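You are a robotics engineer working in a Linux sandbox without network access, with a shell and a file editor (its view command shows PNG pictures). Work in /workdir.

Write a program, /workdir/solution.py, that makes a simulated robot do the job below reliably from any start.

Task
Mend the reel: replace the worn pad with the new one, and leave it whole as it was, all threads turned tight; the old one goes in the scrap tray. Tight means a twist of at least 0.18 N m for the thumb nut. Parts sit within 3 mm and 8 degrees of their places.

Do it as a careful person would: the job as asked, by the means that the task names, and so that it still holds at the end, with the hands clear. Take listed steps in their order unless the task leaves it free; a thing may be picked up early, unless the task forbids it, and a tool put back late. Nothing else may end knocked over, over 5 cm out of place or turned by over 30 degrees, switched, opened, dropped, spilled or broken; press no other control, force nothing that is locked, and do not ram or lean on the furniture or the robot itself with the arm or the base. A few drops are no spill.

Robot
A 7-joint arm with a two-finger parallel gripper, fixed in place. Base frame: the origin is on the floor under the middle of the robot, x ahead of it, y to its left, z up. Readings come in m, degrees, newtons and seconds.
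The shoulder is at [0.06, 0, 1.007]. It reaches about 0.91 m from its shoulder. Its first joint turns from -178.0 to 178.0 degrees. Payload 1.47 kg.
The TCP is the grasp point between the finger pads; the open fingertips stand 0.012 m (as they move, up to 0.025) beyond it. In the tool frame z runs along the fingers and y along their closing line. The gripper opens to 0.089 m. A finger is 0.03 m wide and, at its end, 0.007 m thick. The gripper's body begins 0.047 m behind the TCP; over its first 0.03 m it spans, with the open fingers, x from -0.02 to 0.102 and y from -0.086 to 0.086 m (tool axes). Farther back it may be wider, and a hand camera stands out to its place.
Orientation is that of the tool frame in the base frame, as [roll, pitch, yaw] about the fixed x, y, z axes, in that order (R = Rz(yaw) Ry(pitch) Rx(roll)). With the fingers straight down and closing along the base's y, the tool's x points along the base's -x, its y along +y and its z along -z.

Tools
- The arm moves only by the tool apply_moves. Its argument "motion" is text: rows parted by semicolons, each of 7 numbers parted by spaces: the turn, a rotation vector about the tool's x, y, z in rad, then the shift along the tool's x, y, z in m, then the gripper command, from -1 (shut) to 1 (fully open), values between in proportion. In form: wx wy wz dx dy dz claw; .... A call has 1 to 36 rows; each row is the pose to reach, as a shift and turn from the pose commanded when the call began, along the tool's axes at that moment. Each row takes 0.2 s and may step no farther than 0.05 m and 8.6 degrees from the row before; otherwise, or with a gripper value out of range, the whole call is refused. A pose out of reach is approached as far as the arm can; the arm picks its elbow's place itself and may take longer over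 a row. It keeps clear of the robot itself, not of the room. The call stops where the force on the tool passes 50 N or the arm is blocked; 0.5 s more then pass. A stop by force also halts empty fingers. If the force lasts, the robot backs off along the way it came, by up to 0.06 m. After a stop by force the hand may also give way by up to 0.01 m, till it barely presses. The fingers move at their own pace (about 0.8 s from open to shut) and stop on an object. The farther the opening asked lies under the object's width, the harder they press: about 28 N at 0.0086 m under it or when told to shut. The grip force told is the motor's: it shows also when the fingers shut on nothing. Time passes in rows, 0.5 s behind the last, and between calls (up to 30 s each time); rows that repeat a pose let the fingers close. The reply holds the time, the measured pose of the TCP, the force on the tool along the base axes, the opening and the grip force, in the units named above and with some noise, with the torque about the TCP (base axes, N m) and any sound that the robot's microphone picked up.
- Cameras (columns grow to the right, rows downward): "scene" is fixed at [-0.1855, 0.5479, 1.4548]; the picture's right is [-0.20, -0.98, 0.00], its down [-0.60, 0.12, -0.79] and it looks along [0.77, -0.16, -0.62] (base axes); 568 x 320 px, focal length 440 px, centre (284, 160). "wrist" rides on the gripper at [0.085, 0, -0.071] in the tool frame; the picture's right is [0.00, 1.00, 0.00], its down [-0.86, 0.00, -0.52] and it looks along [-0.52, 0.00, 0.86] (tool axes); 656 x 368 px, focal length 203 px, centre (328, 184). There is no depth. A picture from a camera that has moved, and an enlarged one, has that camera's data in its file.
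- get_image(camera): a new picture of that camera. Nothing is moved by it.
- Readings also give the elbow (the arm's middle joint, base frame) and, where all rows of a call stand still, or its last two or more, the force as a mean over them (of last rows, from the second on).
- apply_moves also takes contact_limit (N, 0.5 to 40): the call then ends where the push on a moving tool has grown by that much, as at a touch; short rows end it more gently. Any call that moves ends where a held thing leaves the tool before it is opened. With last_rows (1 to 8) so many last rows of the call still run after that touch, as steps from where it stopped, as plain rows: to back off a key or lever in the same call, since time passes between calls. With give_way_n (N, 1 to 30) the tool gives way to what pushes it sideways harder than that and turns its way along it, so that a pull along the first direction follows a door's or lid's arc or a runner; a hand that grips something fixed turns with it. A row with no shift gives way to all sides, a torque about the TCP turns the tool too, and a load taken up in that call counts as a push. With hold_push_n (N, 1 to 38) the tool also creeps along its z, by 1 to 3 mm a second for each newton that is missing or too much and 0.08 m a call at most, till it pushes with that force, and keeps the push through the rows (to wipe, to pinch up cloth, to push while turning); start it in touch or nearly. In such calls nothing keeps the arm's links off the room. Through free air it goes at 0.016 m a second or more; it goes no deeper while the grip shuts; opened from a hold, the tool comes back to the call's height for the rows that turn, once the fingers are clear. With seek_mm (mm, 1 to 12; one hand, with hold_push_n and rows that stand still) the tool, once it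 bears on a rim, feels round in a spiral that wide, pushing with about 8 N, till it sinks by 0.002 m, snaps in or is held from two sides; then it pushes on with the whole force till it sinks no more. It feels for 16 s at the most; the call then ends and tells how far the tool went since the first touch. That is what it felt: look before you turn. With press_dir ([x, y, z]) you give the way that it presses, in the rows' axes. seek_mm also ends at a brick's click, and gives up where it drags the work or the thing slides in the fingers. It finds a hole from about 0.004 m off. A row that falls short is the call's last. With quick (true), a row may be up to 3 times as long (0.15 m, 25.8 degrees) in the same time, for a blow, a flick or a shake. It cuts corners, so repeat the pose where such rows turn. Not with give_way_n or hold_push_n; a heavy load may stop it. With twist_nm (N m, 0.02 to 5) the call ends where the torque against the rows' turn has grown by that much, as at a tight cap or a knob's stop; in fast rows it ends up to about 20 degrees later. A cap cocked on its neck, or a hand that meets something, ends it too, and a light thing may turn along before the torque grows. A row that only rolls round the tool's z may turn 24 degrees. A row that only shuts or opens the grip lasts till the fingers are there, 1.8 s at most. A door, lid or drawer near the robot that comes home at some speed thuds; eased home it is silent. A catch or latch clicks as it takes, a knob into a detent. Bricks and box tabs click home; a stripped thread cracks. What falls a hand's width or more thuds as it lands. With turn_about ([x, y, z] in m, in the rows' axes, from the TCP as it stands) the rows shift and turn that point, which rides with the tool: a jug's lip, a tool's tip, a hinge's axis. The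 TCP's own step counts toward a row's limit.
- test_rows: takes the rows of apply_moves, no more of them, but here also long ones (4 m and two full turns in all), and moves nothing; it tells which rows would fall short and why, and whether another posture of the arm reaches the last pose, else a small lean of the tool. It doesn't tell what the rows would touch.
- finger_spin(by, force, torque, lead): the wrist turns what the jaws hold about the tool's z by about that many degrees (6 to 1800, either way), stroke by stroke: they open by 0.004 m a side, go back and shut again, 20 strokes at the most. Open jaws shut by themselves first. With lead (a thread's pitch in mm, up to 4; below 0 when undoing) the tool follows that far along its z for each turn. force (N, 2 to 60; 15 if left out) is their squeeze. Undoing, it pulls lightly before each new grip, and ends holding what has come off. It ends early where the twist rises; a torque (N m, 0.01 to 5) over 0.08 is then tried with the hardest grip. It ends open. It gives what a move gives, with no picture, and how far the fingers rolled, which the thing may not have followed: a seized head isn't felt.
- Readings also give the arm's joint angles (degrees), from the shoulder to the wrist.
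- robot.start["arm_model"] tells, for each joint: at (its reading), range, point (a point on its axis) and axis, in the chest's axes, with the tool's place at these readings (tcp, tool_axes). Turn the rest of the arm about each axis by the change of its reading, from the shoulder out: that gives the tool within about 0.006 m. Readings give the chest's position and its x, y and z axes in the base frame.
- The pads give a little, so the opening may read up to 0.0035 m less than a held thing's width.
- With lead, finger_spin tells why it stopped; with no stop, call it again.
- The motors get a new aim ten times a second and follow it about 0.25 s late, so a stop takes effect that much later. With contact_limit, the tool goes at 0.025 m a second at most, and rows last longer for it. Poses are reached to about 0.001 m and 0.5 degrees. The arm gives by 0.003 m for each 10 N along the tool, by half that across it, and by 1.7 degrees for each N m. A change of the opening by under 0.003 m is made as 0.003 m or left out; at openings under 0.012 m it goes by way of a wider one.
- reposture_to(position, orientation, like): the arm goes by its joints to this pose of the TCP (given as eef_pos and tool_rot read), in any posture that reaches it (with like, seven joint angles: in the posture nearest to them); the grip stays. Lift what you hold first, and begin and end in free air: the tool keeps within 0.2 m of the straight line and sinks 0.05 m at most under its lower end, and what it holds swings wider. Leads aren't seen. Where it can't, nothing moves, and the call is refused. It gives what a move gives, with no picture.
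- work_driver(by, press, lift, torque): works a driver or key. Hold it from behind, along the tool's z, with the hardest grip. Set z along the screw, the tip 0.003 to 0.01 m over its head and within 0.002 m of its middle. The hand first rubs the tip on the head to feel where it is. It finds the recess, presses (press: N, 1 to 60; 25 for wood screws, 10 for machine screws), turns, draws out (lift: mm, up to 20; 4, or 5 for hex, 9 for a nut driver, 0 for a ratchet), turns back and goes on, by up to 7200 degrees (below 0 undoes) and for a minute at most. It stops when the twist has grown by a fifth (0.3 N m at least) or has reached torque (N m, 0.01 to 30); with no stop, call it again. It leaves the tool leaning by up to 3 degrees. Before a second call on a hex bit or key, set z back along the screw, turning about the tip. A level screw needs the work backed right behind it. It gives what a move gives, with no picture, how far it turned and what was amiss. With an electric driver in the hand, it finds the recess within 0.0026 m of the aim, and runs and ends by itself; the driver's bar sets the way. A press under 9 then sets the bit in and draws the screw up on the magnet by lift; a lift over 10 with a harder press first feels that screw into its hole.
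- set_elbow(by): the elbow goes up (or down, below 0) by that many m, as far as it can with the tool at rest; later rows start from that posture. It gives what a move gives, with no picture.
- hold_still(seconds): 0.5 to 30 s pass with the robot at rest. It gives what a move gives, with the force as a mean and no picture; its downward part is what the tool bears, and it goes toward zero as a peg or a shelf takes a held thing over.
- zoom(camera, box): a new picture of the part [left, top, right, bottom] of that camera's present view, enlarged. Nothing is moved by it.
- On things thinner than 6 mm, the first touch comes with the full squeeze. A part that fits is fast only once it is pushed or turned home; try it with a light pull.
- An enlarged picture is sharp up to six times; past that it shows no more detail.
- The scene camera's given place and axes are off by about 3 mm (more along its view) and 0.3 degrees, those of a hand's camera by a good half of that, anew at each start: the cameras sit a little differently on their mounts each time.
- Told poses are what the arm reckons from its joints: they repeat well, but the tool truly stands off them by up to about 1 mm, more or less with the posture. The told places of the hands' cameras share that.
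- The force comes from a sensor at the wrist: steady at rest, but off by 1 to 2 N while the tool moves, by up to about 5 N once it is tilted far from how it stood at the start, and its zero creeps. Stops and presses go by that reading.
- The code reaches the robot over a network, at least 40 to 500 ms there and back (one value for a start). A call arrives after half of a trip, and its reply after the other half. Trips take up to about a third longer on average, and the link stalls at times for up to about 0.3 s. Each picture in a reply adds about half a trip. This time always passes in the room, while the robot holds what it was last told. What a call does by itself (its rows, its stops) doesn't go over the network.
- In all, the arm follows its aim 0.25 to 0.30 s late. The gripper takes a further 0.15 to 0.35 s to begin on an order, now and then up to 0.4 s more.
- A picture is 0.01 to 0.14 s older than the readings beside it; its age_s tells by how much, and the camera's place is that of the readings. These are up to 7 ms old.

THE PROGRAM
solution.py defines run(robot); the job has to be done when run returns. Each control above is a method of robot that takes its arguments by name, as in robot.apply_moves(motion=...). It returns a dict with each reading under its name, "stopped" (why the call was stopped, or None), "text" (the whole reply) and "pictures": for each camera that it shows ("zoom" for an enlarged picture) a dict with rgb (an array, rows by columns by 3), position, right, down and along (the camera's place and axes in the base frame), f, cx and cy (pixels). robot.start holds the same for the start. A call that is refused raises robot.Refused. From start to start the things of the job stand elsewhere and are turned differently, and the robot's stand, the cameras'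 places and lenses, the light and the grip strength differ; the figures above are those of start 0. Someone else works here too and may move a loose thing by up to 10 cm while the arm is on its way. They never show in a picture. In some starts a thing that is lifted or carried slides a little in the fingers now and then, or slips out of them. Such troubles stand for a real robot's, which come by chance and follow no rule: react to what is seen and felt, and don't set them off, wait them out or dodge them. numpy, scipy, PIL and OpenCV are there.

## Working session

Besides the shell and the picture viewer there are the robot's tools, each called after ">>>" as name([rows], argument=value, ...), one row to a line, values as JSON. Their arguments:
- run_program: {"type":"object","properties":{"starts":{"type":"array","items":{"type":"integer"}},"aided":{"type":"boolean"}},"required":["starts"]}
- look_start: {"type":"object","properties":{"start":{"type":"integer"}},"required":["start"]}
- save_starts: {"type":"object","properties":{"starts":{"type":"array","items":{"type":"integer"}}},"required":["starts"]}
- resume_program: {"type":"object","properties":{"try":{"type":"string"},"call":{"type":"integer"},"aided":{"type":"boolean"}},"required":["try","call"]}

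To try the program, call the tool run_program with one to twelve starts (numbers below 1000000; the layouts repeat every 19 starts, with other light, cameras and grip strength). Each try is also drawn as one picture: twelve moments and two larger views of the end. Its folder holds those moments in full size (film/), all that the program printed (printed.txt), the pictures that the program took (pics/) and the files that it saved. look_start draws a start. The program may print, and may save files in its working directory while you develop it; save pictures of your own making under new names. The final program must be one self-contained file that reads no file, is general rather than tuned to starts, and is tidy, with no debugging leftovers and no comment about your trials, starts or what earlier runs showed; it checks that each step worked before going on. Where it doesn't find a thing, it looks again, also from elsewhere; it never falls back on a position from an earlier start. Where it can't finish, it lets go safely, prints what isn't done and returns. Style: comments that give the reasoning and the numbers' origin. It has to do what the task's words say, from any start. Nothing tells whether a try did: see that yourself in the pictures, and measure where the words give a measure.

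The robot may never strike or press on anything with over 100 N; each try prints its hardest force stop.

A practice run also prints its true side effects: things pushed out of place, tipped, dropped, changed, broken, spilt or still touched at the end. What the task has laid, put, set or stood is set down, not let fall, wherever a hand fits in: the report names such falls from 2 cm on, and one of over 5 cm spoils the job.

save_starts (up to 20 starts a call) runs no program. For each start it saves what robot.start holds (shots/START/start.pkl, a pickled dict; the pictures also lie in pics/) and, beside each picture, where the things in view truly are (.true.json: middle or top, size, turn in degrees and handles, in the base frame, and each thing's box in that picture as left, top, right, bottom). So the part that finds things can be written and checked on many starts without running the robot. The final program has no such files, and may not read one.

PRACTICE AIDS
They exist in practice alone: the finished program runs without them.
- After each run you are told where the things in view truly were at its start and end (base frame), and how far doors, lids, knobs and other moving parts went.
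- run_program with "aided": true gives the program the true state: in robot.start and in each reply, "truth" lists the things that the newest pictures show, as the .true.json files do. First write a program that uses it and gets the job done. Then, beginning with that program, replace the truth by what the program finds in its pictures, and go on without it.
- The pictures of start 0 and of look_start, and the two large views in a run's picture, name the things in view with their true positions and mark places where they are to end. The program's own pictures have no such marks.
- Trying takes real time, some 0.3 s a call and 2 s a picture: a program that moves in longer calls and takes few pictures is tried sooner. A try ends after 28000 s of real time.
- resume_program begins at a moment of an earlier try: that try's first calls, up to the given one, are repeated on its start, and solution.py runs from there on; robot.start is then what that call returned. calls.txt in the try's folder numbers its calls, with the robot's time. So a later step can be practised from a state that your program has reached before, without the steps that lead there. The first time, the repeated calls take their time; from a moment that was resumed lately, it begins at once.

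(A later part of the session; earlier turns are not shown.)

View /workdir/m1.png

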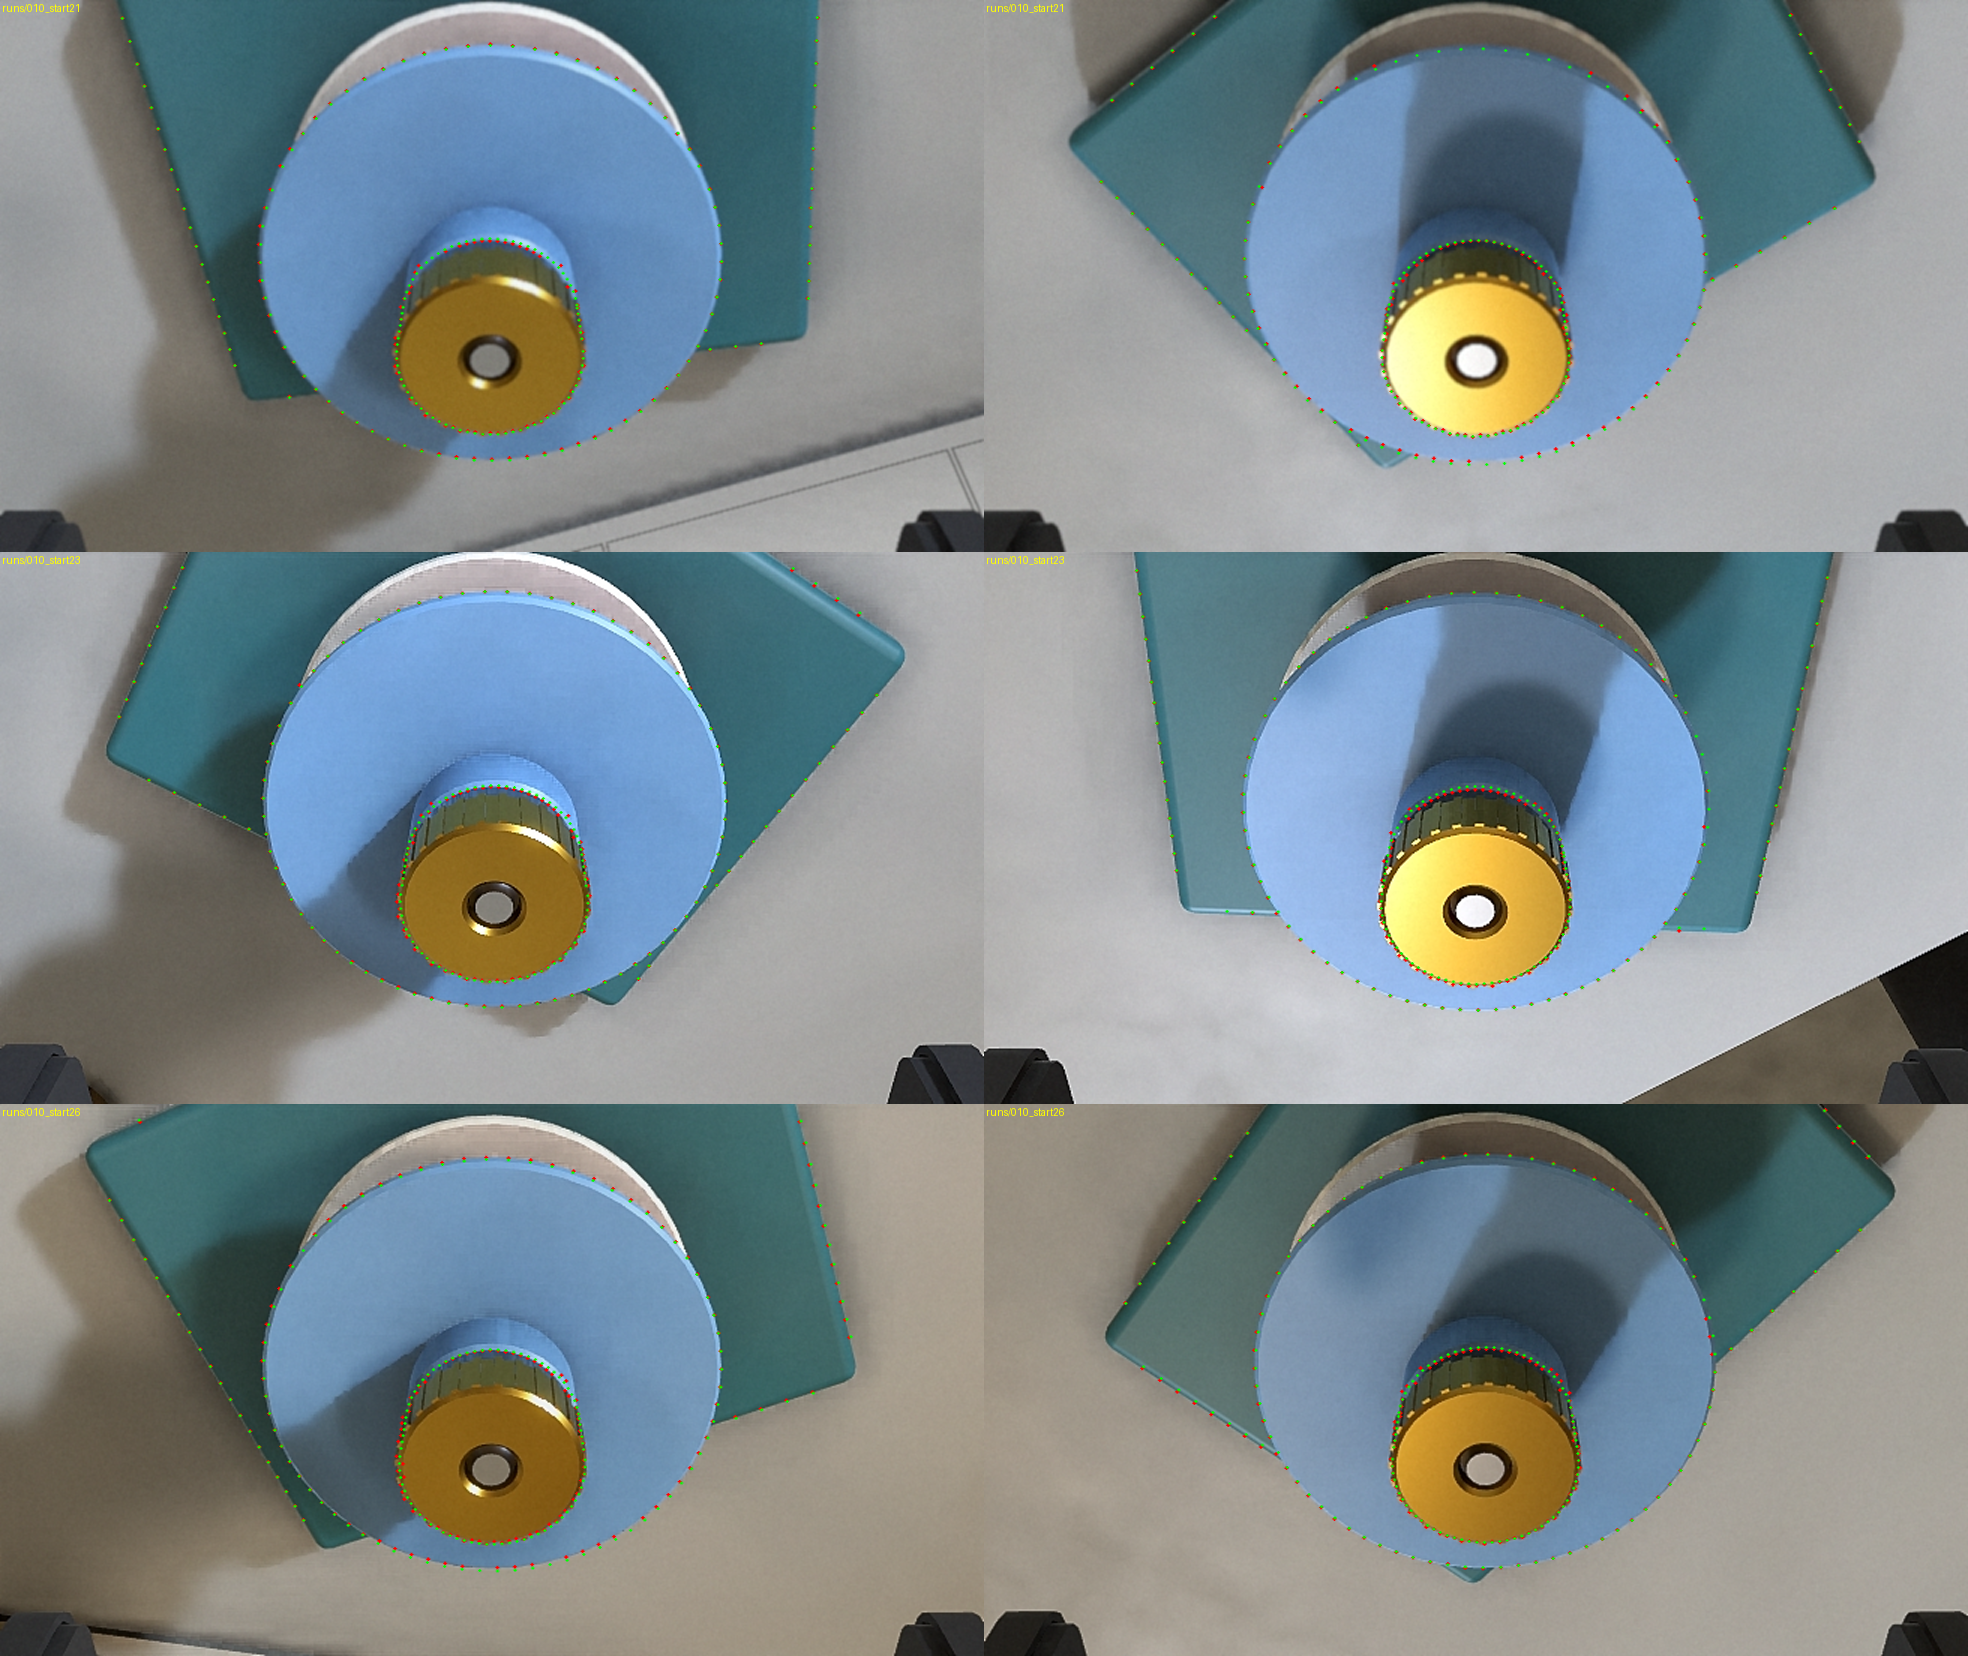

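```bash
cd /workdir; ls; ls dev runs; cat dev/see.py
```

```text
__pycache__
dev
m1.png
m2.png
pics
runs
shots
solution.py
start0
dev:
arm.py
e1.py
e2.py
e3.py
e4.py
e5.py
e6.py
e7.py
fake.py
free.py
harness.py
logs.py
mk.sh
mont.py
plan.py
rect.py
see.py
viz.py
xlib.py

runs:
002_start0
003_start0
004_start0
005_start0
006_start0
007_start1
007_start2
007_start3
008_start10
008_start11
008_start12
008_start13
008_start16
008_start17
008_start18
008_start4
008_start5
008_start6
008_start7
008_start9
009_start19
009_start20
009_start22
009_start24
009_start25
009_start27
009_start30
009_start31
009_start32
009_start34
009_start36
009_start37
010_start21
010_start23
010_start26
010_start27
010_start28
010_start29
010_start33
010_start35
010_start38
010_start39
010_start50
010_start55
import numpy as np, cv2
from scipy.optimize import least_squares
from scipy.spatial.transform import Rotation
UP=np.array([0,0,1.])
def tip(gap): return 0.012-0.04204+np.sqrt(0.055**2-(gap/2-0.0089)**2)
def rot(v): return cv2.Rodrigues(np.asarray(v,float))[0]
def disc(r,z0,z1,edge,n=72):
    a=np.linspace(0,2*np.pi,n,endpoint=False); N=np.c_[np.cos(a),np.sin(a)]
    return dict(xy=r*N,n=N,z0=z0,z1=z1,edge=edge,r=r)
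def slab(a,b,z0,z1,edge,corner=0.012,n=20):
    t=np.linspace(-1,1,n); one=np.ones(n); a,b=a/2,b/2
    xy=np.r_[np.c_[a*one,(b-corner)*t],np.c_[-a*one,(b-corner)*t],np.c_[(a-corner)*t,b*one],np.c_[(a-corner)*t,-b*one]]
    return dict(xy=xy,n=np.repeat([[1.,0],[-1,0],[0,1],[0,-1]],n,0),z0=z0,z1=z1,edge=edge,r=None)
def silhouette(s,eye):
    xy,n,e=s['xy'],s['n'],s['edge']
    v=eye-np.c_[xy,np.full(len(xy),(s['z0']+s['z1'])/2)]
    N=np.c_[abs(v[:,2:])*n,-np.sign(v[:,2])*(v[:,:2]*n).sum(1)]; N/=np.linalg.norm(N,axis=1,keepdims=True)+1e-12
    P=np.c_[xy-e*n,np.where(N[:,2]>0,s['z1']-e,s['z0']+e)]+e*N
    d=np.hypot(*eye[:2])
    if s['r'] and d>1.2*s['r'] and s['z1']-s['z0']>0.006:
        z=np.arange(s['z0']+0.002,s['z1']-0.001,0.002)
        for sign in(1,-1):
            a=np.arctan2(eye[1],eye[0])+sign*np.arccos(s['r']/d); m=np.tile([np.cos(a),np.sin(a),0],(len(z),1))
            P=np.r_[P,s['r']*m+z[:,None]*UP]; N=np.r_[N,m]
    return P,N
def ring(r,z,eye,n=28):
    a=np.linspace(0,2*np.pi,n,endpoint=False); P=np.c_[r*np.cos(a),r*np.sin(a),np.full(n,z)]
    N=np.cross(np.c_[-np.sin(a),np.cos(a),0*a],eye-P); return P,N/np.linalg.norm(N,axis=1,keepdims=True)
def behind_cylinder(P,eye,r,z0,z1):
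    d=eye-P; dz=np.where(abs(d[:,2])<1e-9,1e-9,d[:,2])
    t=np.sort(np.c_[(z0-P[:,2])/dz,(z1-P[:,2])/dz],1); lo,hi=np.maximum(t[:,0],0),np.minimum(t[:,1],1)
    m=np.clip(-(P[:,:2]*d[:,:2]).sum(1)/((d[:,:2]**2).sum(1)+1e-12),lo,np.maximum(lo,hi))
    return (hi>lo)&(np.linalg.norm(P[:,:2]+m[:,None]*d[:,:2],axis=1)<r)
class View:
    def __init__(s,pic,p=None,R=None,gap=None):
        s.rgb=np.asarray(pic['rgb'],np.float32); s.f,s.c=pic['f'],np.array([pic['cx'],pic['cy']])
        s.told=np.array(pic['position'],float),np.array([pic['right'],pic['down'],pic['along']],float).T
        s.p,s.R,s.gap=p,R,gap; s.mount(np.zeros(6)); s.blurred={}
    def mount(s,m):
        s.eye,s.axes=s.told
        if s.R is not None: s.eye,s.axes=s.eye+s.R@m[:3],rot(s.R@m[3:6])@s.axes
        return s
    def depth(s,P): return np.maximum((P-s.eye)@s.axes[:,2],1e-3)
    def pixel(s,P): return s.c+s.f*((P-s.eye)@s.axes[:,:2])/s.depth(P)[...,None]
    def smooth(s,sigma):
        sigma=round(max(sigma,0.7),1)
        if sigma not in s.blurred: s.blurred[sigma]=cv2.GaussianBlur(s.rgb,(0,0),sigma)
        return s.blurred[sigma]
    def shows(s,P):
        uv=s.pixel(P); ok=((uv>4)&(uv<2*s.c-4)).all(-1)
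        if s.R is not None:
            q,e=(P-s.p)@s.R,(s.eye-s.p)@s.R
            for x in(-0.012,0,0.012):
                t=np.clip((x-q[...,0])/(e[0]-q[...,0]+1e-9),0,1)[...,None]; h=q+t*(e-q)
                back=tip(s.gap)+0.0015-h[...,2]; out=abs(h[...,1])-s.gap/2+0.0012
                ok&=~((abs(h[...,0])<0.0135)&(back>0)&(out>0)&(out<0.011+np.maximum(0,back-0.012)))
        return ok
def sample(im,uv,border=None):
    uv=(uv-0.5).astype(np.float32)
    if border is None: return cv2.remap(im,uv[...,0],uv[...,1],cv2.INTER_LINEAR,borderMode=cv2.BORDER_REPLICATE)
    return cv2.remap(im,uv[...,0],uv[...,1],cv2.INTER_LINEAR,borderMode=cv2.BORDER_CONSTANT,borderValue=(border,)*3)
def contrast(a,b):
    mean=(a+b)/2+6; size=np.linalg.norm(mean,axis=-1,keepdims=True); u=mean/size; d=(a-b)/size
    shade=(d*u).sum(-1); return np.sqrt(shade**2+9*np.maximum((d*d).sum(-1)-shade**2,0))
def outline(view,body,pose,others=()):
    R,t=pose; eye=(view.eye-t)@R; rings=[silhouette(body['rim'],eye)]
    if body.get('hole'):
        z=body['h'] if eye[2]>body['h']+0.02 else 0 if eye[2]<-0.02 else None
        if z is not None: rings.append(ring(body['hole'],z,eye))
    P,N=map(np.concatenate,zip(*rings)); W=P@R.T+t; ok=view.shows(W)
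    if body.get('hub'): ok[:len(rings[0][0])]&=~behind_cylinder(rings[0][0],eye,*body['hub'])
    for other,(Ro,to) in others:
        for c in other['solids']: ok&=~behind_cylinder((W-to)@Ro,(view.eye-to)@Ro,c[0]+0.0008,c[1],c[2]+0.0005)
    n=(N@R.T)@view.axes[:,:2]
    return P[ok],(n/(np.linalg.norm(n,axis=1,keepdims=True)+1e-12))[ok]
def find_edges(view,W,n,reach):
    px=view.f/np.median(view.depth(W)); uv=view.pixel(W)
    sigma=max(0.8,0.00022*px); w=max(reach*px,1.5); s=np.linspace(-w,w,2*int(np.ceil(w/(0.5*sigma)))+3)
    im=view.smooth(sigma); line=uv[:,None]+s[None,:,None]*n[:,None]
    c=contrast(sample(im,line+sigma*n[:,None]),sample(im,line-sigma*n[:,None]))
    peak=(c[:,1:-1]>=c[:,:-2])&(c[:,1:-1]>=c[:,2:])
    i=(np.sqrt(c[:,1:-1])*peak*(1-0.5*(s[1:-1]/w)**2)).argmax(1)+1; k=np.arange(len(uv))
    l,m,r=c[k,i-1],c[k,i],c[k,i+1]; at=s[i]+np.clip(0.5*(r-l)/(2*m-l-r+1e-9),-1,1)*(s[1]-s[0])
    return uv+at[:,None]*n,np.clip(m/0.12,0,1)*peak[k,i-1]*(m>0.02),max(0.00018,0.3/px)
def fit(views,scene,x,prior,spread,reaches=(0.002,0.001,0.0007),mount=None):
    """scene(x, view) -> list of (body, pose)"""
    x=np.array(x,float); spread=np.array(spread,float); prior=np.array(prior,float)
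    for reach in reaches:
        seen=[]
        for v in views:
            if mount: v.mount(mount(x))
            things=scene(x,v); found=[]
            for j,(body,pose) in enumerate(things):
                P,n=outline(v,body,pose,things[:j]+things[j+1:]) if body.get('rim') else ([],0)
                if len(P)>3: found.append((j,P,n,*find_edges(v,P@pose[0].T+pose[1],n,reach)))
            seen.append((v,found))
        def misses(x):
            out=[]
            for v,found in seen:
                if mount: v.mount(mount(x))
                things=scene(x,v)
                for j,P,n,q,w,noise in found:
                    W=P@things[j][1][0].T+things[j][1][1]
                    out.append(((v.pixel(W)-q)*n).sum(1)*v.depth(W)/v.f/max(noise,reach/4))
            return np.concatenate(out) if out else np.zeros(0)
        weight=np.concatenate([f[4] for _,found in seen for f in found]+[[]])
        if len(weight)<12: return x,0.,None
        for _ in range(4):
            r=misses(x); J=np.stack([(misses(x+1e-3*d)-r)/1e-3 for d in np.diag(spread)],1)
            w=0.1*weight/(1+r*r)
            H=J.T@(w[:,None]*J)+np.eye(len(x))
            x=x-spread*np.linalg.solve(H,J.T@(w*r)+(x-prior)/spread)
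    r=misses(x)
    return x,float(np.mean((abs(r)<2)&(weight>0.2))),dict(seen=seen,sd=spread*np.sqrt(np.diag(np.linalg.inv(H))),r=r,w=weight)
def part(r,thick,h,edge,hole,hub=None):
    return dict(rim=disc(r,0,thick,edge),h=h,hole=hole,hub=hub and (hub+0.001,thick,h+0.001),solids=[(r,0,thick)]+([(hub,thick,h)] if hub else []))
BODY=dict(nut=part(0.0150,0.015,0.015,0.0012,0.0047),blue=part(0.042,0.004,0.016,0.0007,0.0047,0.015),roll=part(0.028,0.025,0.025,0.0007,0.0148),
 white=part(0.042,0.004,0.022,0.0007,0.0047,0.012),new=part(0.024,0.009,0.009,0.0007,0.0047),worn=part(0.024,0.009,0.009,0.0007,0.0047),
 base=dict(rim=slab(0.15,0.12,0,0.012,0.0015),solids=[(0.018,0,0.03)]),spindle=dict(rim=disc(0.004,0.03,0.098,0.0012,24),solids=[(0.004,0.03,0.098)]))
SEAT=dict(new=0.770,worn=0.770,white=0.779,roll=0.783,blue=0.808,nut=0.824)
```

```bash
cd /workdir; cat dev/harness.py dev/arm.py
```

```text
import pickle, time, traceback
import numpy as _np
class Spy:
    """wraps the robot in practice: logs calls, keeps pictures with the truth"""
    def __init__(s,robot):
        s.r=robot; s.start=robot.start; s.Refused=robot.Refused; s.n=0; s.truth={}; s.pics=[]; s.tag=''; s.last=robot.start
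        s.f=open('log.txt','w'); s.note(robot.start)
        for cam,p in robot.start.get('pictures',{}).items(): s.keep('start',cam,p)
    def log(s,*a): print(*a,file=s.f,flush=True)
    def note(s,r):
        for t in r.get('truth',[]) or []:
            if 'centre' in t: s.truth[t['name']]=dict(t,n=s.n)
    def keep(s,tag,cam,p):
        from scipy.spatial.transform import Rotation
        s.pics.append(dict(tag=tag,cam=cam,n=s.n,pic=p,p=_np.array(s.last['eef_pos']),R=Rotation.from_euler('xyz',s.last['tool_rot'],degrees=True).as_matrix(),gap=s.last['finger_gap'],truth=dict(s.truth)))
    def __getattr__(s,name):
        def call(**kw):
            t0=time.time(); r=getattr(s.r,name)(**kw); s.n+=1; s.note(r); dt=time.time()-t0
            if 'eef_pos' in r: s.last=r
            if name in('zoom','get_image'):
                for p in r['pictures'].values(): s.keep(s.tag,kw['camera'],p)
                s.log(s.n,name,s.tag)
            elif name=='test_rows': s.log(s.n,name,r['text'][:300])
            else:
                extra=[l[:110] for l in r['text'].split('\n') if not l.startswith(('time_s','eef_pos','tool_rot','contact_force','ft_torque','finger_gap','gripper_force','joint angles','elbow','chest','joints allow','mean force','stopped'))]
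                s.log(s.n,'[%.0fs]'%dt,name if name!='apply_moves' else 'mv%d'%(kw['motion'].count(';')+1),{k:v for k,v in kw.items() if k!='motion'} or '','t',r.get('time_s'),r.get('eef_pos'),r.get('tool_rot'),'F',r.get('contact_force'),'T',r.get('ft_torque'),'gap',r.get('finger_gap'),r.get('gripper_force'),'j7',r['joint angles'][6],('STOP '+r['stopped'][8:70]) if r['stopped'] else '',extra or '')
            return r
        return call
    def T(s,name): return _np.array(s.truth[name]['centre'])
    def show(s):
        for k,t in s.truth.items():
            if any(w in k for w in('reel','pad','roll','nut','tray')): s.log('   ',k,t['centre'],t['yaw'],t['tilt'],t['foot_top_z'],t['n'])
    def dump(s): pickle.dump(s.pics,open('log.pkl','wb'))
import itertools
import numpy as np, cv2
from scipy.spatial.transform import Rotation
UP=np.array([0,0,1.]); SHOULDER=np.array([0.06,0.0])
def at(xy,z): return np.array([xy[0],xy[1],z],float)
def unit(deg): return np.array([np.cos(np.radians(deg)),np.sin(np.radians(deg)),0.])
def bearing(p): return np.degrees(np.arctan2(p[1]-SHOULDER[1],p[0]-SHOULDER[0]))
def down(heading,lean=0.): return Rotation.from_euler('yxz',[lean,180,heading],degrees=True).as_matrix()
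def tip(gap): return 0.012-0.04204+np.sqrt(0.055**2-(gap/2-0.0089)**2)
class Arm:
    def __init__(s,robot):
        s.robot=robot; s.read=robot.start; s.claw=s.gap/0.089*2-1; s.aim,s.axes=s.p,s.R
    p=property(lambda s:np.array(s.read['eef_pos']))
    R=property(lambda s:Rotation.from_euler('xyz',s.read['tool_rot'],degrees=True).as_matrix())
    gap=property(lambda s:s.read['finger_gap'])
    @property
    def heading(s):
        b=bearing(s.aim); h=np.degrees(np.arctan2(s.axes[0,1],-s.axes[1,1]))
        return b+(h-b+180)%360-180
    @property
    def lean(s): return np.degrees(np.arctan2(s.axes[2,0],-s.axes[2,2]))
    def send(s,rows,gap=None,**options):
        if gap is not None: s.claw=float(np.clip(gap/0.089*2-1,-1,1))
        text='; '.join(' '.join('%.5f'%v for v in (*row,s.claw)) for row in rows)
        s.read=s.robot.apply_moves(motion=text,**options)
        end=np.asarray(rows[-1],float); goal=s.aim+s.axes@end[3:]; axes=s.axes@Rotation.from_rotvec(end[:3]).as_matrix()
        stop=s.read['stopped']
        off=Rotation.from_matrix(axes.T@s.R).as_rotvec()
        if stop and "row's line" in stop and not end[:3].any():
            way=(goal-s.aim)/np.linalg.norm(goal-s.aim); s.aim=s.aim+way*((s.p-s.aim)@way)
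        elif stop or 'out of reach' in s.read['text']: s.aim,s.axes=s.p,s.R
        elif 'hold_push_n' in options: s.aim,s.axes=(s.p if 'seek_mm' in options else at(goal,s.p[2])),axes
        elif np.linalg.norm(s.read['contact_force'])>2.5: s.aim,s.axes=goal,axes
        else: s.aim,s.axes=goal+0.3*(s.p-goal),axes@Rotation.from_rotvec(0.3*off).as_matrix()
        return not stop
    def move(s,*points,heading=None,lean=0.,step=0.04,**options):
        path=np.array([s.aim,*points]); h0,l0=s.heading,s.lean; h1=h0 if heading is None else heading
        along=np.r_[0,np.cumsum(np.linalg.norm(np.diff(path,axis=0),axis=1)+1e-6)]
        per=min(step/along[-1],7.5/(np.hypot(h1-h0,lean-l0)+1e-6))
        ts=np.concatenate([np.linspace(a,b,int(np.ceil((b-a)/per))+1)[1:] for a,b in zip(along[:-1]/along[-1],along[1:]/along[-1])])
        size=36 if abs(h1-h0)<170 else 22
        for part in np.array_split(ts,int(np.ceil(len(ts)/size))):
            rows=[]
            for t in part:
                p=np.array([np.interp(t*along[-1],along,c) for c in path.T]); R=down(h0+t*(h1-h0),l0+t*(lean-l0))
                rows.append([*Rotation.from_matrix(s.axes.T@R).as_rotvec(),*(s.axes.T@(p-s.aim))])
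            if not s.send(rows,**options): return False
        return True
    def feel(s,to,force,step=0.004):
        d=s.axes.T@(to-s.aim); n=int(min(36,np.ceil(np.linalg.norm(d)/step)))
        return not s.send([[0,0,0,*(d*i/n)] for i in range(1,n+1)],contact_limit=force)
    def grip(s,gap): return s.send([[0]*6],gap=gap)
    def turn(s,deg,sink=0.,gap=None,step=22.6,**options):
        n=int(np.ceil(abs(deg)/step))
        return s.send([[0,0,np.radians(deg)*i/n,0,0,sink*i/n] for i in range(0 if gap is not None else 1,n+1)],gap=gap,**options)
    def camera(s):
        R=s.R
        return dict(position=s.p+R@[0.085,0,-0.071],right=R@[0,1,0],down=R@[-0.8566,0,-0.516],along=R@[-0.516,0,0.8566],f=203.1,cx=328,cy=184)
```

```bash
cd /workdir; cat dev/free.py dev/plan.py dev/e7.py
```

```text
import numpy as np, cv2
TABLE=0.74; CELL=0.003; SPAN=0.48
def project(c,P):
    d=np.asarray(P)-c['position']; z=np.maximum(d@c['along'],1e-3)
    return np.stack([c['cx']+c['f']*(d@c['right'])/z, c['cy']+c['f']*(d@c['down'])/z],-1)
def grid(xy,span,cell,z):
    a=np.arange(-span,span+1e-9,cell)
    return np.stack(np.broadcast_arrays(xy[0]+a[None,:],xy[1]+a[:,None],z),-1)
def sample(im,uv,border=0):
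    uv=(uv-0.5).astype('float32')
    return cv2.remap(im,uv[...,0],uv[...,1],cv2.INTER_LINEAR,borderMode=cv2.BORDER_CONSTANT,borderValue=(border,)*3)
def free_map(pic,reel):
    rgb=cv2.GaussianBlur(pic['rgb'].astype('float32'),(0,0),1.0)
    L=np.log(rgb+8)
    gx=cv2.Sobel(L,cv2.CV_32F,1,0)/8; gy=cv2.Sobel(L,cv2.CV_32F,0,1)/8
    edge=np.sqrt((gx**2+gy**2).max(-1))
    P=grid(reel,SPAN,CELL,TABLE); uv=project(pic,P)
    E=sample(edge,uv,1); C=sample(L,uv)
    d=np.linalg.norm(P[...,:2]-reel[:2],axis=-1)
    ring=(d>0.1)&(d<0.2)&(E<0.01)
    ch=C-C.mean(-1,keepdims=True)
    tab=np.median(ch[ring],0); lum=np.median(C.mean(-1)[ring])
    ok=(E<0.03)&(np.linalg.norm(ch-tab,axis=-1)<0.16)&(C.mean(-1)>lum-0.9)
    ok=cv2.erode(ok.astype('uint8'),np.ones((3,3),'uint8'))
    n,lab=cv2.connectedComponents(ok,connectivity=4)
    cnt=np.bincount(lab[ring],minlength=n); cnt[0]=0
    free=lab==cnt.argmax()
    return P,free,sample(pic['rgb'],uv),E
if __name__=='__main__':
    import sys,glob; sys.path.insert(0,'dev')
    from logs import *
    ims=[];labs=[]
    for d in sorted(glob.glob('runs/009_*'))+sorted(glob.glob('runs/008_*')):
        L=load(d); l=[l for l in L if l['tag']=='survey'][0]
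        c=np.array(l['truth']['thumb nut']['centre'])
        P,free,im,E=free_map(l['pic'],c)
        im=im.copy().astype(float); im[free]=im[free]*0.6+np.array([0,100,0])
        r=np.linalg.norm(P[...,:2]-[0.06,0],axis=-1); im[abs(r-0.66)<0.002]=255
        ims.append(im[::-1]); labs.append(d[-7:])
    sheet(ims,labs,'m1.png',6,1.0)
SHOULDER=np.array([0.06,0.0])
def plan_spots(P,free,reel,others,parts):
    xy=P[...,:2]
    room=cv2.distanceTransform(np.pad(free,1).astype('uint8'),cv2.DIST_L2,5)[1:-1,1:-1]*CELL
    d=np.linalg.norm(xy-reel[:2],axis=-1)
    known=d<0.125
    for o,r in others: known|=np.linalg.norm(xy-o[:2],axis=-1)<r
    far=cv2.distanceTransform(np.pad(free|known,1).astype('uint8'),cv2.DIST_L2,5)[1:-1,1:-1]*CELL
    rad=np.linalg.norm(xy-SHOULDER,axis=-1)
    cost=d+4*np.maximum(0,0.095-far)+2*np.maximum(0,rad-0.61)
    ok=(d>0.14)&(rad>0.28)&(rad<0.665)
    s=np.s_[::3,::3]; xy,room,cost,ok=xy[s].reshape(-1,2),room[s].ravel(),cost[s].ravel(),ok[s].ravel()
    import itertools
    best=None
    for order in itertools.permutations(parts):
        spots={};tot=0
        for k in order:
            r,need=parts[k]; m=ok&(room>need+0.006)
            for j,q in spots.items(): m&=np.linalg.norm(xy-q,axis=1)>max(need+parts[j][0],r+parts[j][1])+0.018
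            if not m.any(): tot=1e9;break
            i=np.flatnonzero(m)[cost[m].argmin()]; spots[k]=xy[i]; tot+=cost[i]
        if best is None or tot<best[0]: best=(tot,spots)
    return best
NEED={'nut':(0.015,0.030),'blue':(0.042,0.042),'roll':(0.028,0.045),'white':(0.042,0.042)}
PARTS={'nut':dict(name='thumb nut',w=0.029,open=0.040,tip=0.003,seat=0.824,h=0.015,r=0.015),
 'blue':dict(name='blue reel flange',w=0.030,open=0.046,tip=0.0065,seat=0.808,h=0.016,r=0.042),
 'roll':dict(name='satin ribbon roll',w=0.056,open=0.070,tip=0.006,seat=0.783,h=0.025,r=0.028),
 'white':dict(name='white reel flange',w=0.024,open=0.040,tip=0.007,seat=0.779,h=0.022,r=0.042),
 'worn':dict(name='worn pad',w=0.048,open=0.062,tip=0.002,seat=0.770,h=0.009,r=0.024),
 'new':dict(name='new pad',w=0.048,open=0.062,tip=0.002,seat=0.770,h=0.009,r=0.024)}
def drop(P): return tip(P['w'])+P['tip']
class Lost(Exception): pass
class J:
    def __init__(s,spy): s.s=spy; s.a=Arm(spy); s.log=spy.log
    def zoom(s,P,half,tag):
        c=s.a.camera(); d=np.array(P)-c['position']; z=d@c['along']
        u=c['cx']+c['f']*(d@c['right'])/z; v=c['cy']+c['f']*(d@c['down'])/z
        W,H=656,368; h=min(c['f']*half/z,H/2); w=h*W/H; u=np.clip(u,w,W-w); v=np.clip(v,h,H-h)
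        s.s.tag=tag; return s.s.zoom(camera='wrist',box=[int(u-w),int(v-h),int(u+w),int(v+h)])['pictures']['zoom']
    def img(s,tag,cam='wrist'):
        s.s.tag=tag; return s.s.get_image(camera=cam)['pictures'][cam]
    def held(s,k,tag):
        P=PARTS[k]; a=s.a
        if a.gap<0.6*P['w']: raise Lost()
        s.zoom(a.p-UP*(drop(P)-P['h']/2),max(P['r']*1.25,0.027),tag+'_'+k)
        t=s.s.truth.get(P['name']); off=np.array(t['centre'])-UP*P['h']/2-a.p
        s.log('INHAND',k,tag,np.round(a.R.T@(off+UP*drop(P))*1000,1),t['tilt'],t['n'])
        return off
    def heading_at(s,xy):
        b=bearing(xy); best=None
        for rel in np.arange(-155,156,5):
            R=down(b+rel); q=(at(s.c,0)-at(xy,0))@R
            gap=np.hypot(max(-0.02-q[0],q[0]-0.102,0),max(abs(q[1])-0.086,0))-0.042
            cost=100*max(0,0.015-gap)+abs(b+rel-s.h0)/1000+0.1*(1+np.cos(np.radians(rel)))
            if best is None or cost<best[0]: best=(cost,b+rel)
        return best[1]
    def carry(s,k,xy,z,h):
        a=s.a; d=drop(PARTS[k]); A=a.aim.copy(); B=at(xy,z+d)
        n=int(np.ceil(np.linalg.norm((B-A)[:2])/0.02))+1; pts=[]
        for t in np.linspace(0,1,n):
            p=A+t*(B-A); r=np.linalg.norm((p-s.c)[:2])
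            pts.append(at(p,d+np.interp(r,[0.105,0.135],[0.848,0.785])))
        a.move(*pts,B,heading=h,step=0.025)
    def pick(s,k,xy,z,h):
        P=PARTS[k]; a=s.a
        for i in range(4):
            a.move(at(a.aim,max(a.aim[2],0.885)),at(xy,0.885),heading=h,gap=P['open'])
            s.zoom(at(xy,z+P['h']/2),0.065,'above_'+k)
            if z<0.76:
                a.move(at(xy,z+P['h']+0.035)); s.zoom(at(xy,z+P['h']/2),P['r']+0.012,'low_'+k)
            if P['name'] in s.s.truth and np.linalg.norm((s.s.T(P['name'])-at(xy,0))[:2])>0.0017:
                s.log('MOVED',k,xy,s.s.T(P['name'])); s.img('moved_'+k); xy=s.s.T(P['name']); continue
            break
        if a.feel(at(xy,z+drop(P)),5): s.log('TOUCH on approach',k)
        s.zoom(at(xy,z+P['h']/2),max(P['r']*1.25,0.027),'pre_'+k)
        a.grip(0.0); s.held(k,'held')
        if a.feel(at(xy,(0.848 if z>0.76 else 0.77)+drop(P)),6): s.log('SNAG',k)
        s.held(k,'lifted')
    def setdown(s,k,xy,z,h):
        P=PARTS[k]; a=s.a
        s.carry(k,xy,z+0.025,h); off=s.held(k,'carried')
        a.feel(at(xy,z+drop(P)-0.004),3); s.log('SET',k,round(a.p[2]-drop(P),4))
        if a.gap<0.6*P['w']: raise Lost()
        a.grip(P['open']); a.move(at(xy,0.885)); s.zoom(at(xy,z+P['h']/2),0.065,'parked_'+k); s.s.show()
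    def put_on(s,k,h):
        P=PARTS[k]; a=s.a; d=drop(P)
        s.carry(k,s.c+(-0.07*unit(h) if 1 else 0),0.848,h); s.zoom(at(s.c,0.80),0.06,'spindle_'+k)
        s.c=s.s.T('reel base'); off=s.held(k,'near'); off=at(off,0)*(np.linalg.norm(off[:2])>0.0016)
        a.move(at(s.c,0.843+d)-off,step=0.02); s.held(k,'over')
        seat=P['seat'] if k!='nut' else 0.829
        a.feel(at(s.c,seat+d-0.003)-off,4)
        s.log('DEPTH',k,round(a.p[2]-d,4),'seat',P['seat']); s.held(k,'down')
        if k!='nut' and a.p[2]-d>seat+0.002:
            s.log('JAM',k)
            a.send([[0]*6]*5,hold_push_n=6,seek_mm=3); s.held(k,'seek'); s.log('DEPTH2',k,round(a.p[2]-d,4))
            if a.p[2]-d>seat+0.002:
                a.feel(at(a.aim,seat+d-0.003),8); s.log('DEPTH3',k,round(a.p[2]-d,4))
        if k!='nut':
            a.grip(P['open']); a.move(at(s.c,0.885)); s.zoom(at(s.c,0.80),0.065,'on_'+k); s.s.show()
    def recover(s,k):
        a=s.a; s.log('LOST',k); print('lost',k); a.grip(0.089); s.img('lost_'+k)
        a.move(at(a.aim,0.89),s.survey,heading=s.h0); s.img('lost_'+k); s.img('lost_'+k,'scene'); s.s.show()
        t=s.s.truth[PARTS[k]['name']]; p=np.array(t['centre']); print(t['centre'],t['tilt'])
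        if np.linalg.norm(p[:2]-SHOULDER)<0.68:
            for dh in(150,90,-150):
                a.move(at(p,0.90),heading=bearing(p)+dh); s.zoom(p,0.065,'lostnear_'+k)
        if t['tilt']>8: raise RuntimeError('tilted')
        return p,t['foot_top_z'][0]
    def robust(s,k,first,then):
        for n in range(3):
            try:
                if n==0: first()
                else: s.pick(k,xy,z,s.heading_at(xy) if z<0.76 else s.h0)
                return then()
            except Lost: xy,z=s.recover(k)
        raise RuntimeError('lost')
    def body(s):
        a=s.a; S=s.s; s.c=c=S.T('thumb nut'); b=bearing(c); s.h0=h0=b+155
        s.survey=at(c,1.06)-0.14*unit(b)
        a.move(s.survey,heading=h0); pic=s.img('survey')
        P,free,_,_=free_map(pic,c)
        tot,spots=plan_spots(P,free,c,[(S.T(n),r) for n,r in(('new pad',0.05),('scrap tray',0.1)) if n in S.truth],NEED)
        a.move(at(c,0.90)); s.zoom(at(c,0.812),0.05,'cal')
        for i in range(3):
            a.turn(104); s.zoom(at(c,0.812),0.05,'cal')
        P=PARTS['nut']; a.move(at(c,0.824+drop(P)),gap=0.038)
        s.zoom(c,0.03,'nut_pre')
        for i in range(16):
            a.turn(-315,-0.001094,gap=0)
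            if i>=5:
                p=a.aim.copy(); stuck=a.feel(p+UP*0.005,3,step=0.002)
                s.log('PULL',i,stuck)
                if not stuck: break
                a.move(p)
            a.turn(315,gap=0.038)
        print('strokes',i+1); N=i+1
        a.move(at(c,0.848+drop(P))); s.held('nut','lifted')
        s.robust('nut',lambda:None,lambda:s.setdown('nut',spots['nut'],0.74,s.heading_at(spots['nut'])))
        for k in('blue','roll','white'):
            s.robust(k,lambda:s.pick(k,S.T('reel base'),PARTS[k]['seat'],h0),lambda:s.setdown(k,spots[k],0.74,s.heading_at(spots[k])))
        a.move(s.survey,heading=h0); s.img('survey_mid'); s.img('survey_mid','scene')
        def totray():
            t=S.T('scrap tray'); ht=s.heading_at(t)
            s.carry('worn',t-unit(ht)*0.06,0.82,ht); s.img('tray'); t=S.T('scrap tray')
            s.setdown('worn',t,0.744,ht)
        s.robust('worn',lambda:s.pick('worn',S.T('reel base'),0.770,h0),totray)
        p=S.T('new pad')
        s.robust('new',lambda:s.pick('new',p,0.74,s.heading_at(p)),lambda:s.put_on('new',h0))
        for k in('white','roll','blue'):
            s.robust(k,lambda:s.pick(k,spots[k],0.74,s.heading_at(spots[k])),lambda:s.put_on(k,h0))
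        s.robust('nut',lambda:s.pick('nut',spots['nut'],0.74,s.heading_at(spots['nut'])),lambda:s.put_on('nut',b+157.5))
        for i in range(16):
            slow=i>=N-2
            if i<2: ok=a.turn(315,0,gap=0,hold_push_n=4)
            else: ok=a.turn(315,0.001094,gap=0,step=9.1 if slow else 22.6,twist_nm=0.15)
            if not ok and i>=2: break
            if i<3:
                p=a.aim.copy(); stuck=a.feel(p+UP*0.004,3,step=0.002); s.log('PULL',i,stuck); a.move(p+(UP*0.001 if i==1 else 0))
            s.zoom(a.p-UP*0.018,0.03,'nut_turn_on'); s.log(S.truth['thumb nut'])
            a.turn(-315,gap=0.038)
        print('on strokes',i+1)
        for j in range(10):
            if a.read['ft_torque'][2]>0.35: break
            a.turn(2)
        print('torque',a.read['ft_torque'][2])
        s.zoom(a.p-UP*0.018,0.03,'nut_tight')
        a.grip(0.04); a.move(at(a.aim,0.90)); s.zoom(at(s.c,0.812),0.05,'done')
        a.move(s.survey,heading=h0); s.img('end')
def run(robot):
    t0=time.time(); spy=Spy(robot)
    try: J(spy).body()
    except Exception as e: spy.log(traceback.format_exc()); print('EXC',repr(e))
    spy.dump(); spy.show(); print('real min',round((time.time()-t0)/60))
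```

```bash
cd /workdir; cat dev/viz.py dev/logs.py dev/fake.py /tmp/v.py /tmp/t1.py; nproc; free -g
```

```text
import sys; sys.path.insert(0,'/workdir/dev')
from logs import *
import glob,re,cv2
NAME=dict(nut='thumb nut',blue='blue reel flange',roll='satin ribbon roll',white='white reel flange',new='new pad',worn='worn pad',base='reel base')
def draw(v,things,found,k=1):
    im=cv2.resize(v.rgb.astype('uint8'),None,fx=k,fy=k,interpolation=cv2.INTER_CUBIC)
    for j,P,n,q,w,noise in found:
        uv=v.pixel(P@things[j][1][0].T+things[j][1][1])
        for a,b,ww in zip(uv,q,w):
            if ww>0.2: cv2.circle(im,tuple((b*k*16-8).astype(int)),20,(255,0,0),-1,cv2.LINE_AA,4)
            cv2.circle(im,tuple((a*k*16-8).astype(int)),14,(0,255,0),-1,cv2.LINE_AA,4)
    return im
import pickle,glob,numpy as np
from PIL import Image, ImageDraw
def load(d):
    f=glob.glob(d+'/**/log.pkl',recursive=True)
    return pickle.load(open(f[0],'rb')) if f else []
def sheet(ims,labels,out,cols=3,scale=1.0):
    w,h=int(ims[0].shape[1]*scale),int(ims[0].shape[0]*scale)
    W=Image.new('RGB',(w*cols,h*((len(ims)+cols-1)//cols)))
    for i,(a,l) in enumerate(zip(ims,labels)):
        m=Image.fromarray(np.clip(a,0,255).astype('uint8')).convert('RGB'); k=min(w/m.width,h/m.height); m=m.resize((int(m.width*k),int(m.height*k)),Image.LANCZOS)
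        ImageDraw.Draw(m).text((2,2),str(l),fill=(255,255,0)); W.paste(m,((i%cols)*w,(i//cols)*h))
    W.save(out)
"""kinematic stand-in to smoke-test a program before the slow simulator"""
import numpy as np,pickle,sys,importlib.util,os
from scipy.spatial.transform import Rotation as Rot
sys.path.insert(0,'/workdir/dev')
from logs import load
class Fake:
    class Refused(Exception): pass
    def __init__(s,run):
        L=load(run); s.pic=[l for l in L if l['tag']=='survey'][0]['pic']; s.truth=list([l for l in L if l['tag']=='survey'][0]['truth'].values())
        s.truth.append(dict(s.truth[0],name='worn pad'))
        s.p=np.array([0.372,0.122,1.04]); s.R=Rot.from_euler('xyz',[180,0,180],degrees=True); s.gap=0.089; s.start=s.reply(); s.start['pictures']={}
    def reply(s): return {'eef_pos':s.p.round(4).tolist(),'tool_rot':s.R.as_euler('xyz',degrees=True).round(1).tolist(),'finger_gap':s.gap,'contact_force':[0,0,0],'ft_torque':[0,0,0],'joint angles':[0]*7,'stopped':None,'text':'','truth':s.truth}
    def apply_moves(s,motion,**k):
        rows=np.array([[float(v) for v in r.split()] for r in motion.split(';')]); assert 1<=len(rows)<=36 and np.isfinite(rows).all()
        pr=np.zeros(7)
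        for r in rows:
            assert np.linalg.norm(r[3:6]-pr[3:6])<=0.05
            d=np.degrees((Rot.from_rotvec(pr[:3]).inv()*Rot.from_rotvec(r[:3])).as_rotvec()); assert np.linalg.norm(d)<=(24 if np.linalg.norm(d[:2])<1e-3 else 8.6),d
            pr=r
        s.p=s.p+s.R.apply(pr[3:6]); s.R=s.R*Rot.from_rotvec(pr[:3]); s.gap=max((pr[6]+1)/2*0.089,0.05); return s.reply()
    def zoom(s,**k): return dict(pictures={'zoom':s.pic},truth=s.truth,stopped=None,text='')
    def get_image(s,camera): return dict(pictures={camera:s.pic},truth=s.truth,stopped=None,text='')
os.chdir('/tmp'); sp=importlib.util.spec_from_file_location('sol','/workdir/solution.py'); m=importlib.util.module_from_spec(sp); sp.loader.exec_module(m)
m.run(Fake('/workdir/runs/009_start19'))
import sys,re; sys.path.insert(0,'dev')
from logs import *
import glob
S=[]
for d in sys.argv[1].split(','):
  for dd in sorted(glob.glob('runs/'+d)):
    L=load(dd); S+=[(dd[-3:],l) for l in L if re.fullmatch(sys.argv[2],l['tag'])]
cols=int(sys.argv[3]) if len(sys.argv)>3 else 3
sheet([l['pic']['rgb'] for d,l in S],[f"{d} {l['n']} {l['tag']} gap {l['gap']}" for d,l in S],'m1.png',cols,3/cols)
print(len(S))
import sys,time; sys.path.insert(0,'dev')
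from viz import *
from see import *
I=np.eye(3); ims=[];labs=[]
def nohole(b): return dict(b,hole=None)
for d in sorted(glob.glob('runs/010_*')):
    L=load(d); C=[l for l in L if l['tag']=='cal']; V=[View(l['pic'],l['p'],l['R'],l['gap']) for l in C]
    T=C[0]['truth']; c=T['thumb nut']['centre']; yaw=np.radians(T['reel base']['yaw'])
    def scene(x,v):
        return [(BODY['base'],(rot([0,0,x[8]]),np.array([x[6],x[7],0.74+x[11]]))),(nohole(BODY['blue']),(I,np.array([x[6]+x[9],x[7]+x[10],0.808]))),(nohole(BODY['nut']),(I,np.array([x[6],x[7],0.824]))),
          (dict(BODY['white'],rim=None),(I,np.array([x[6],x[7],0.779])))]
    x0=[0]*6+[c[0],c[1],yaw,0,0,0]; t0=time.time()
    x,q,info=fit(V,scene,x0,x0,[0.002]*3+[0.004]*3+[0.005,0.005,0.05,0.0004,0.0004,0.002],(0.004,0.003,0.0015,0.001,0.0007),mount=lambda x:x[:6])
    print(d[-3:],'t',np.round(x[:3]*1e3,2),'r',np.round(np.degrees(x[3:6]),2),'dxy',np.round((x[6:8]-c[:2])*1e3,2),np.round(x[9:]*1e3,2),'q %.2f'%q,np.round(info['sd'][:3]*1e3,2),np.round(np.degrees(info['sd'][3:6]),2),'%.2fs'%(time.time()-t0))
    if len(ims)<6:
        for v,f in info['seen'][::2]: ims.append(draw(v,scene(x,v),f,1.5)); labs.append(d)
sheet(ims,labs,'m1.png',2,1)
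2
               total        used        free      shared  buff/cache   available
Mem:               3           0           2           0           1           3
Swap:              0           0           0
```

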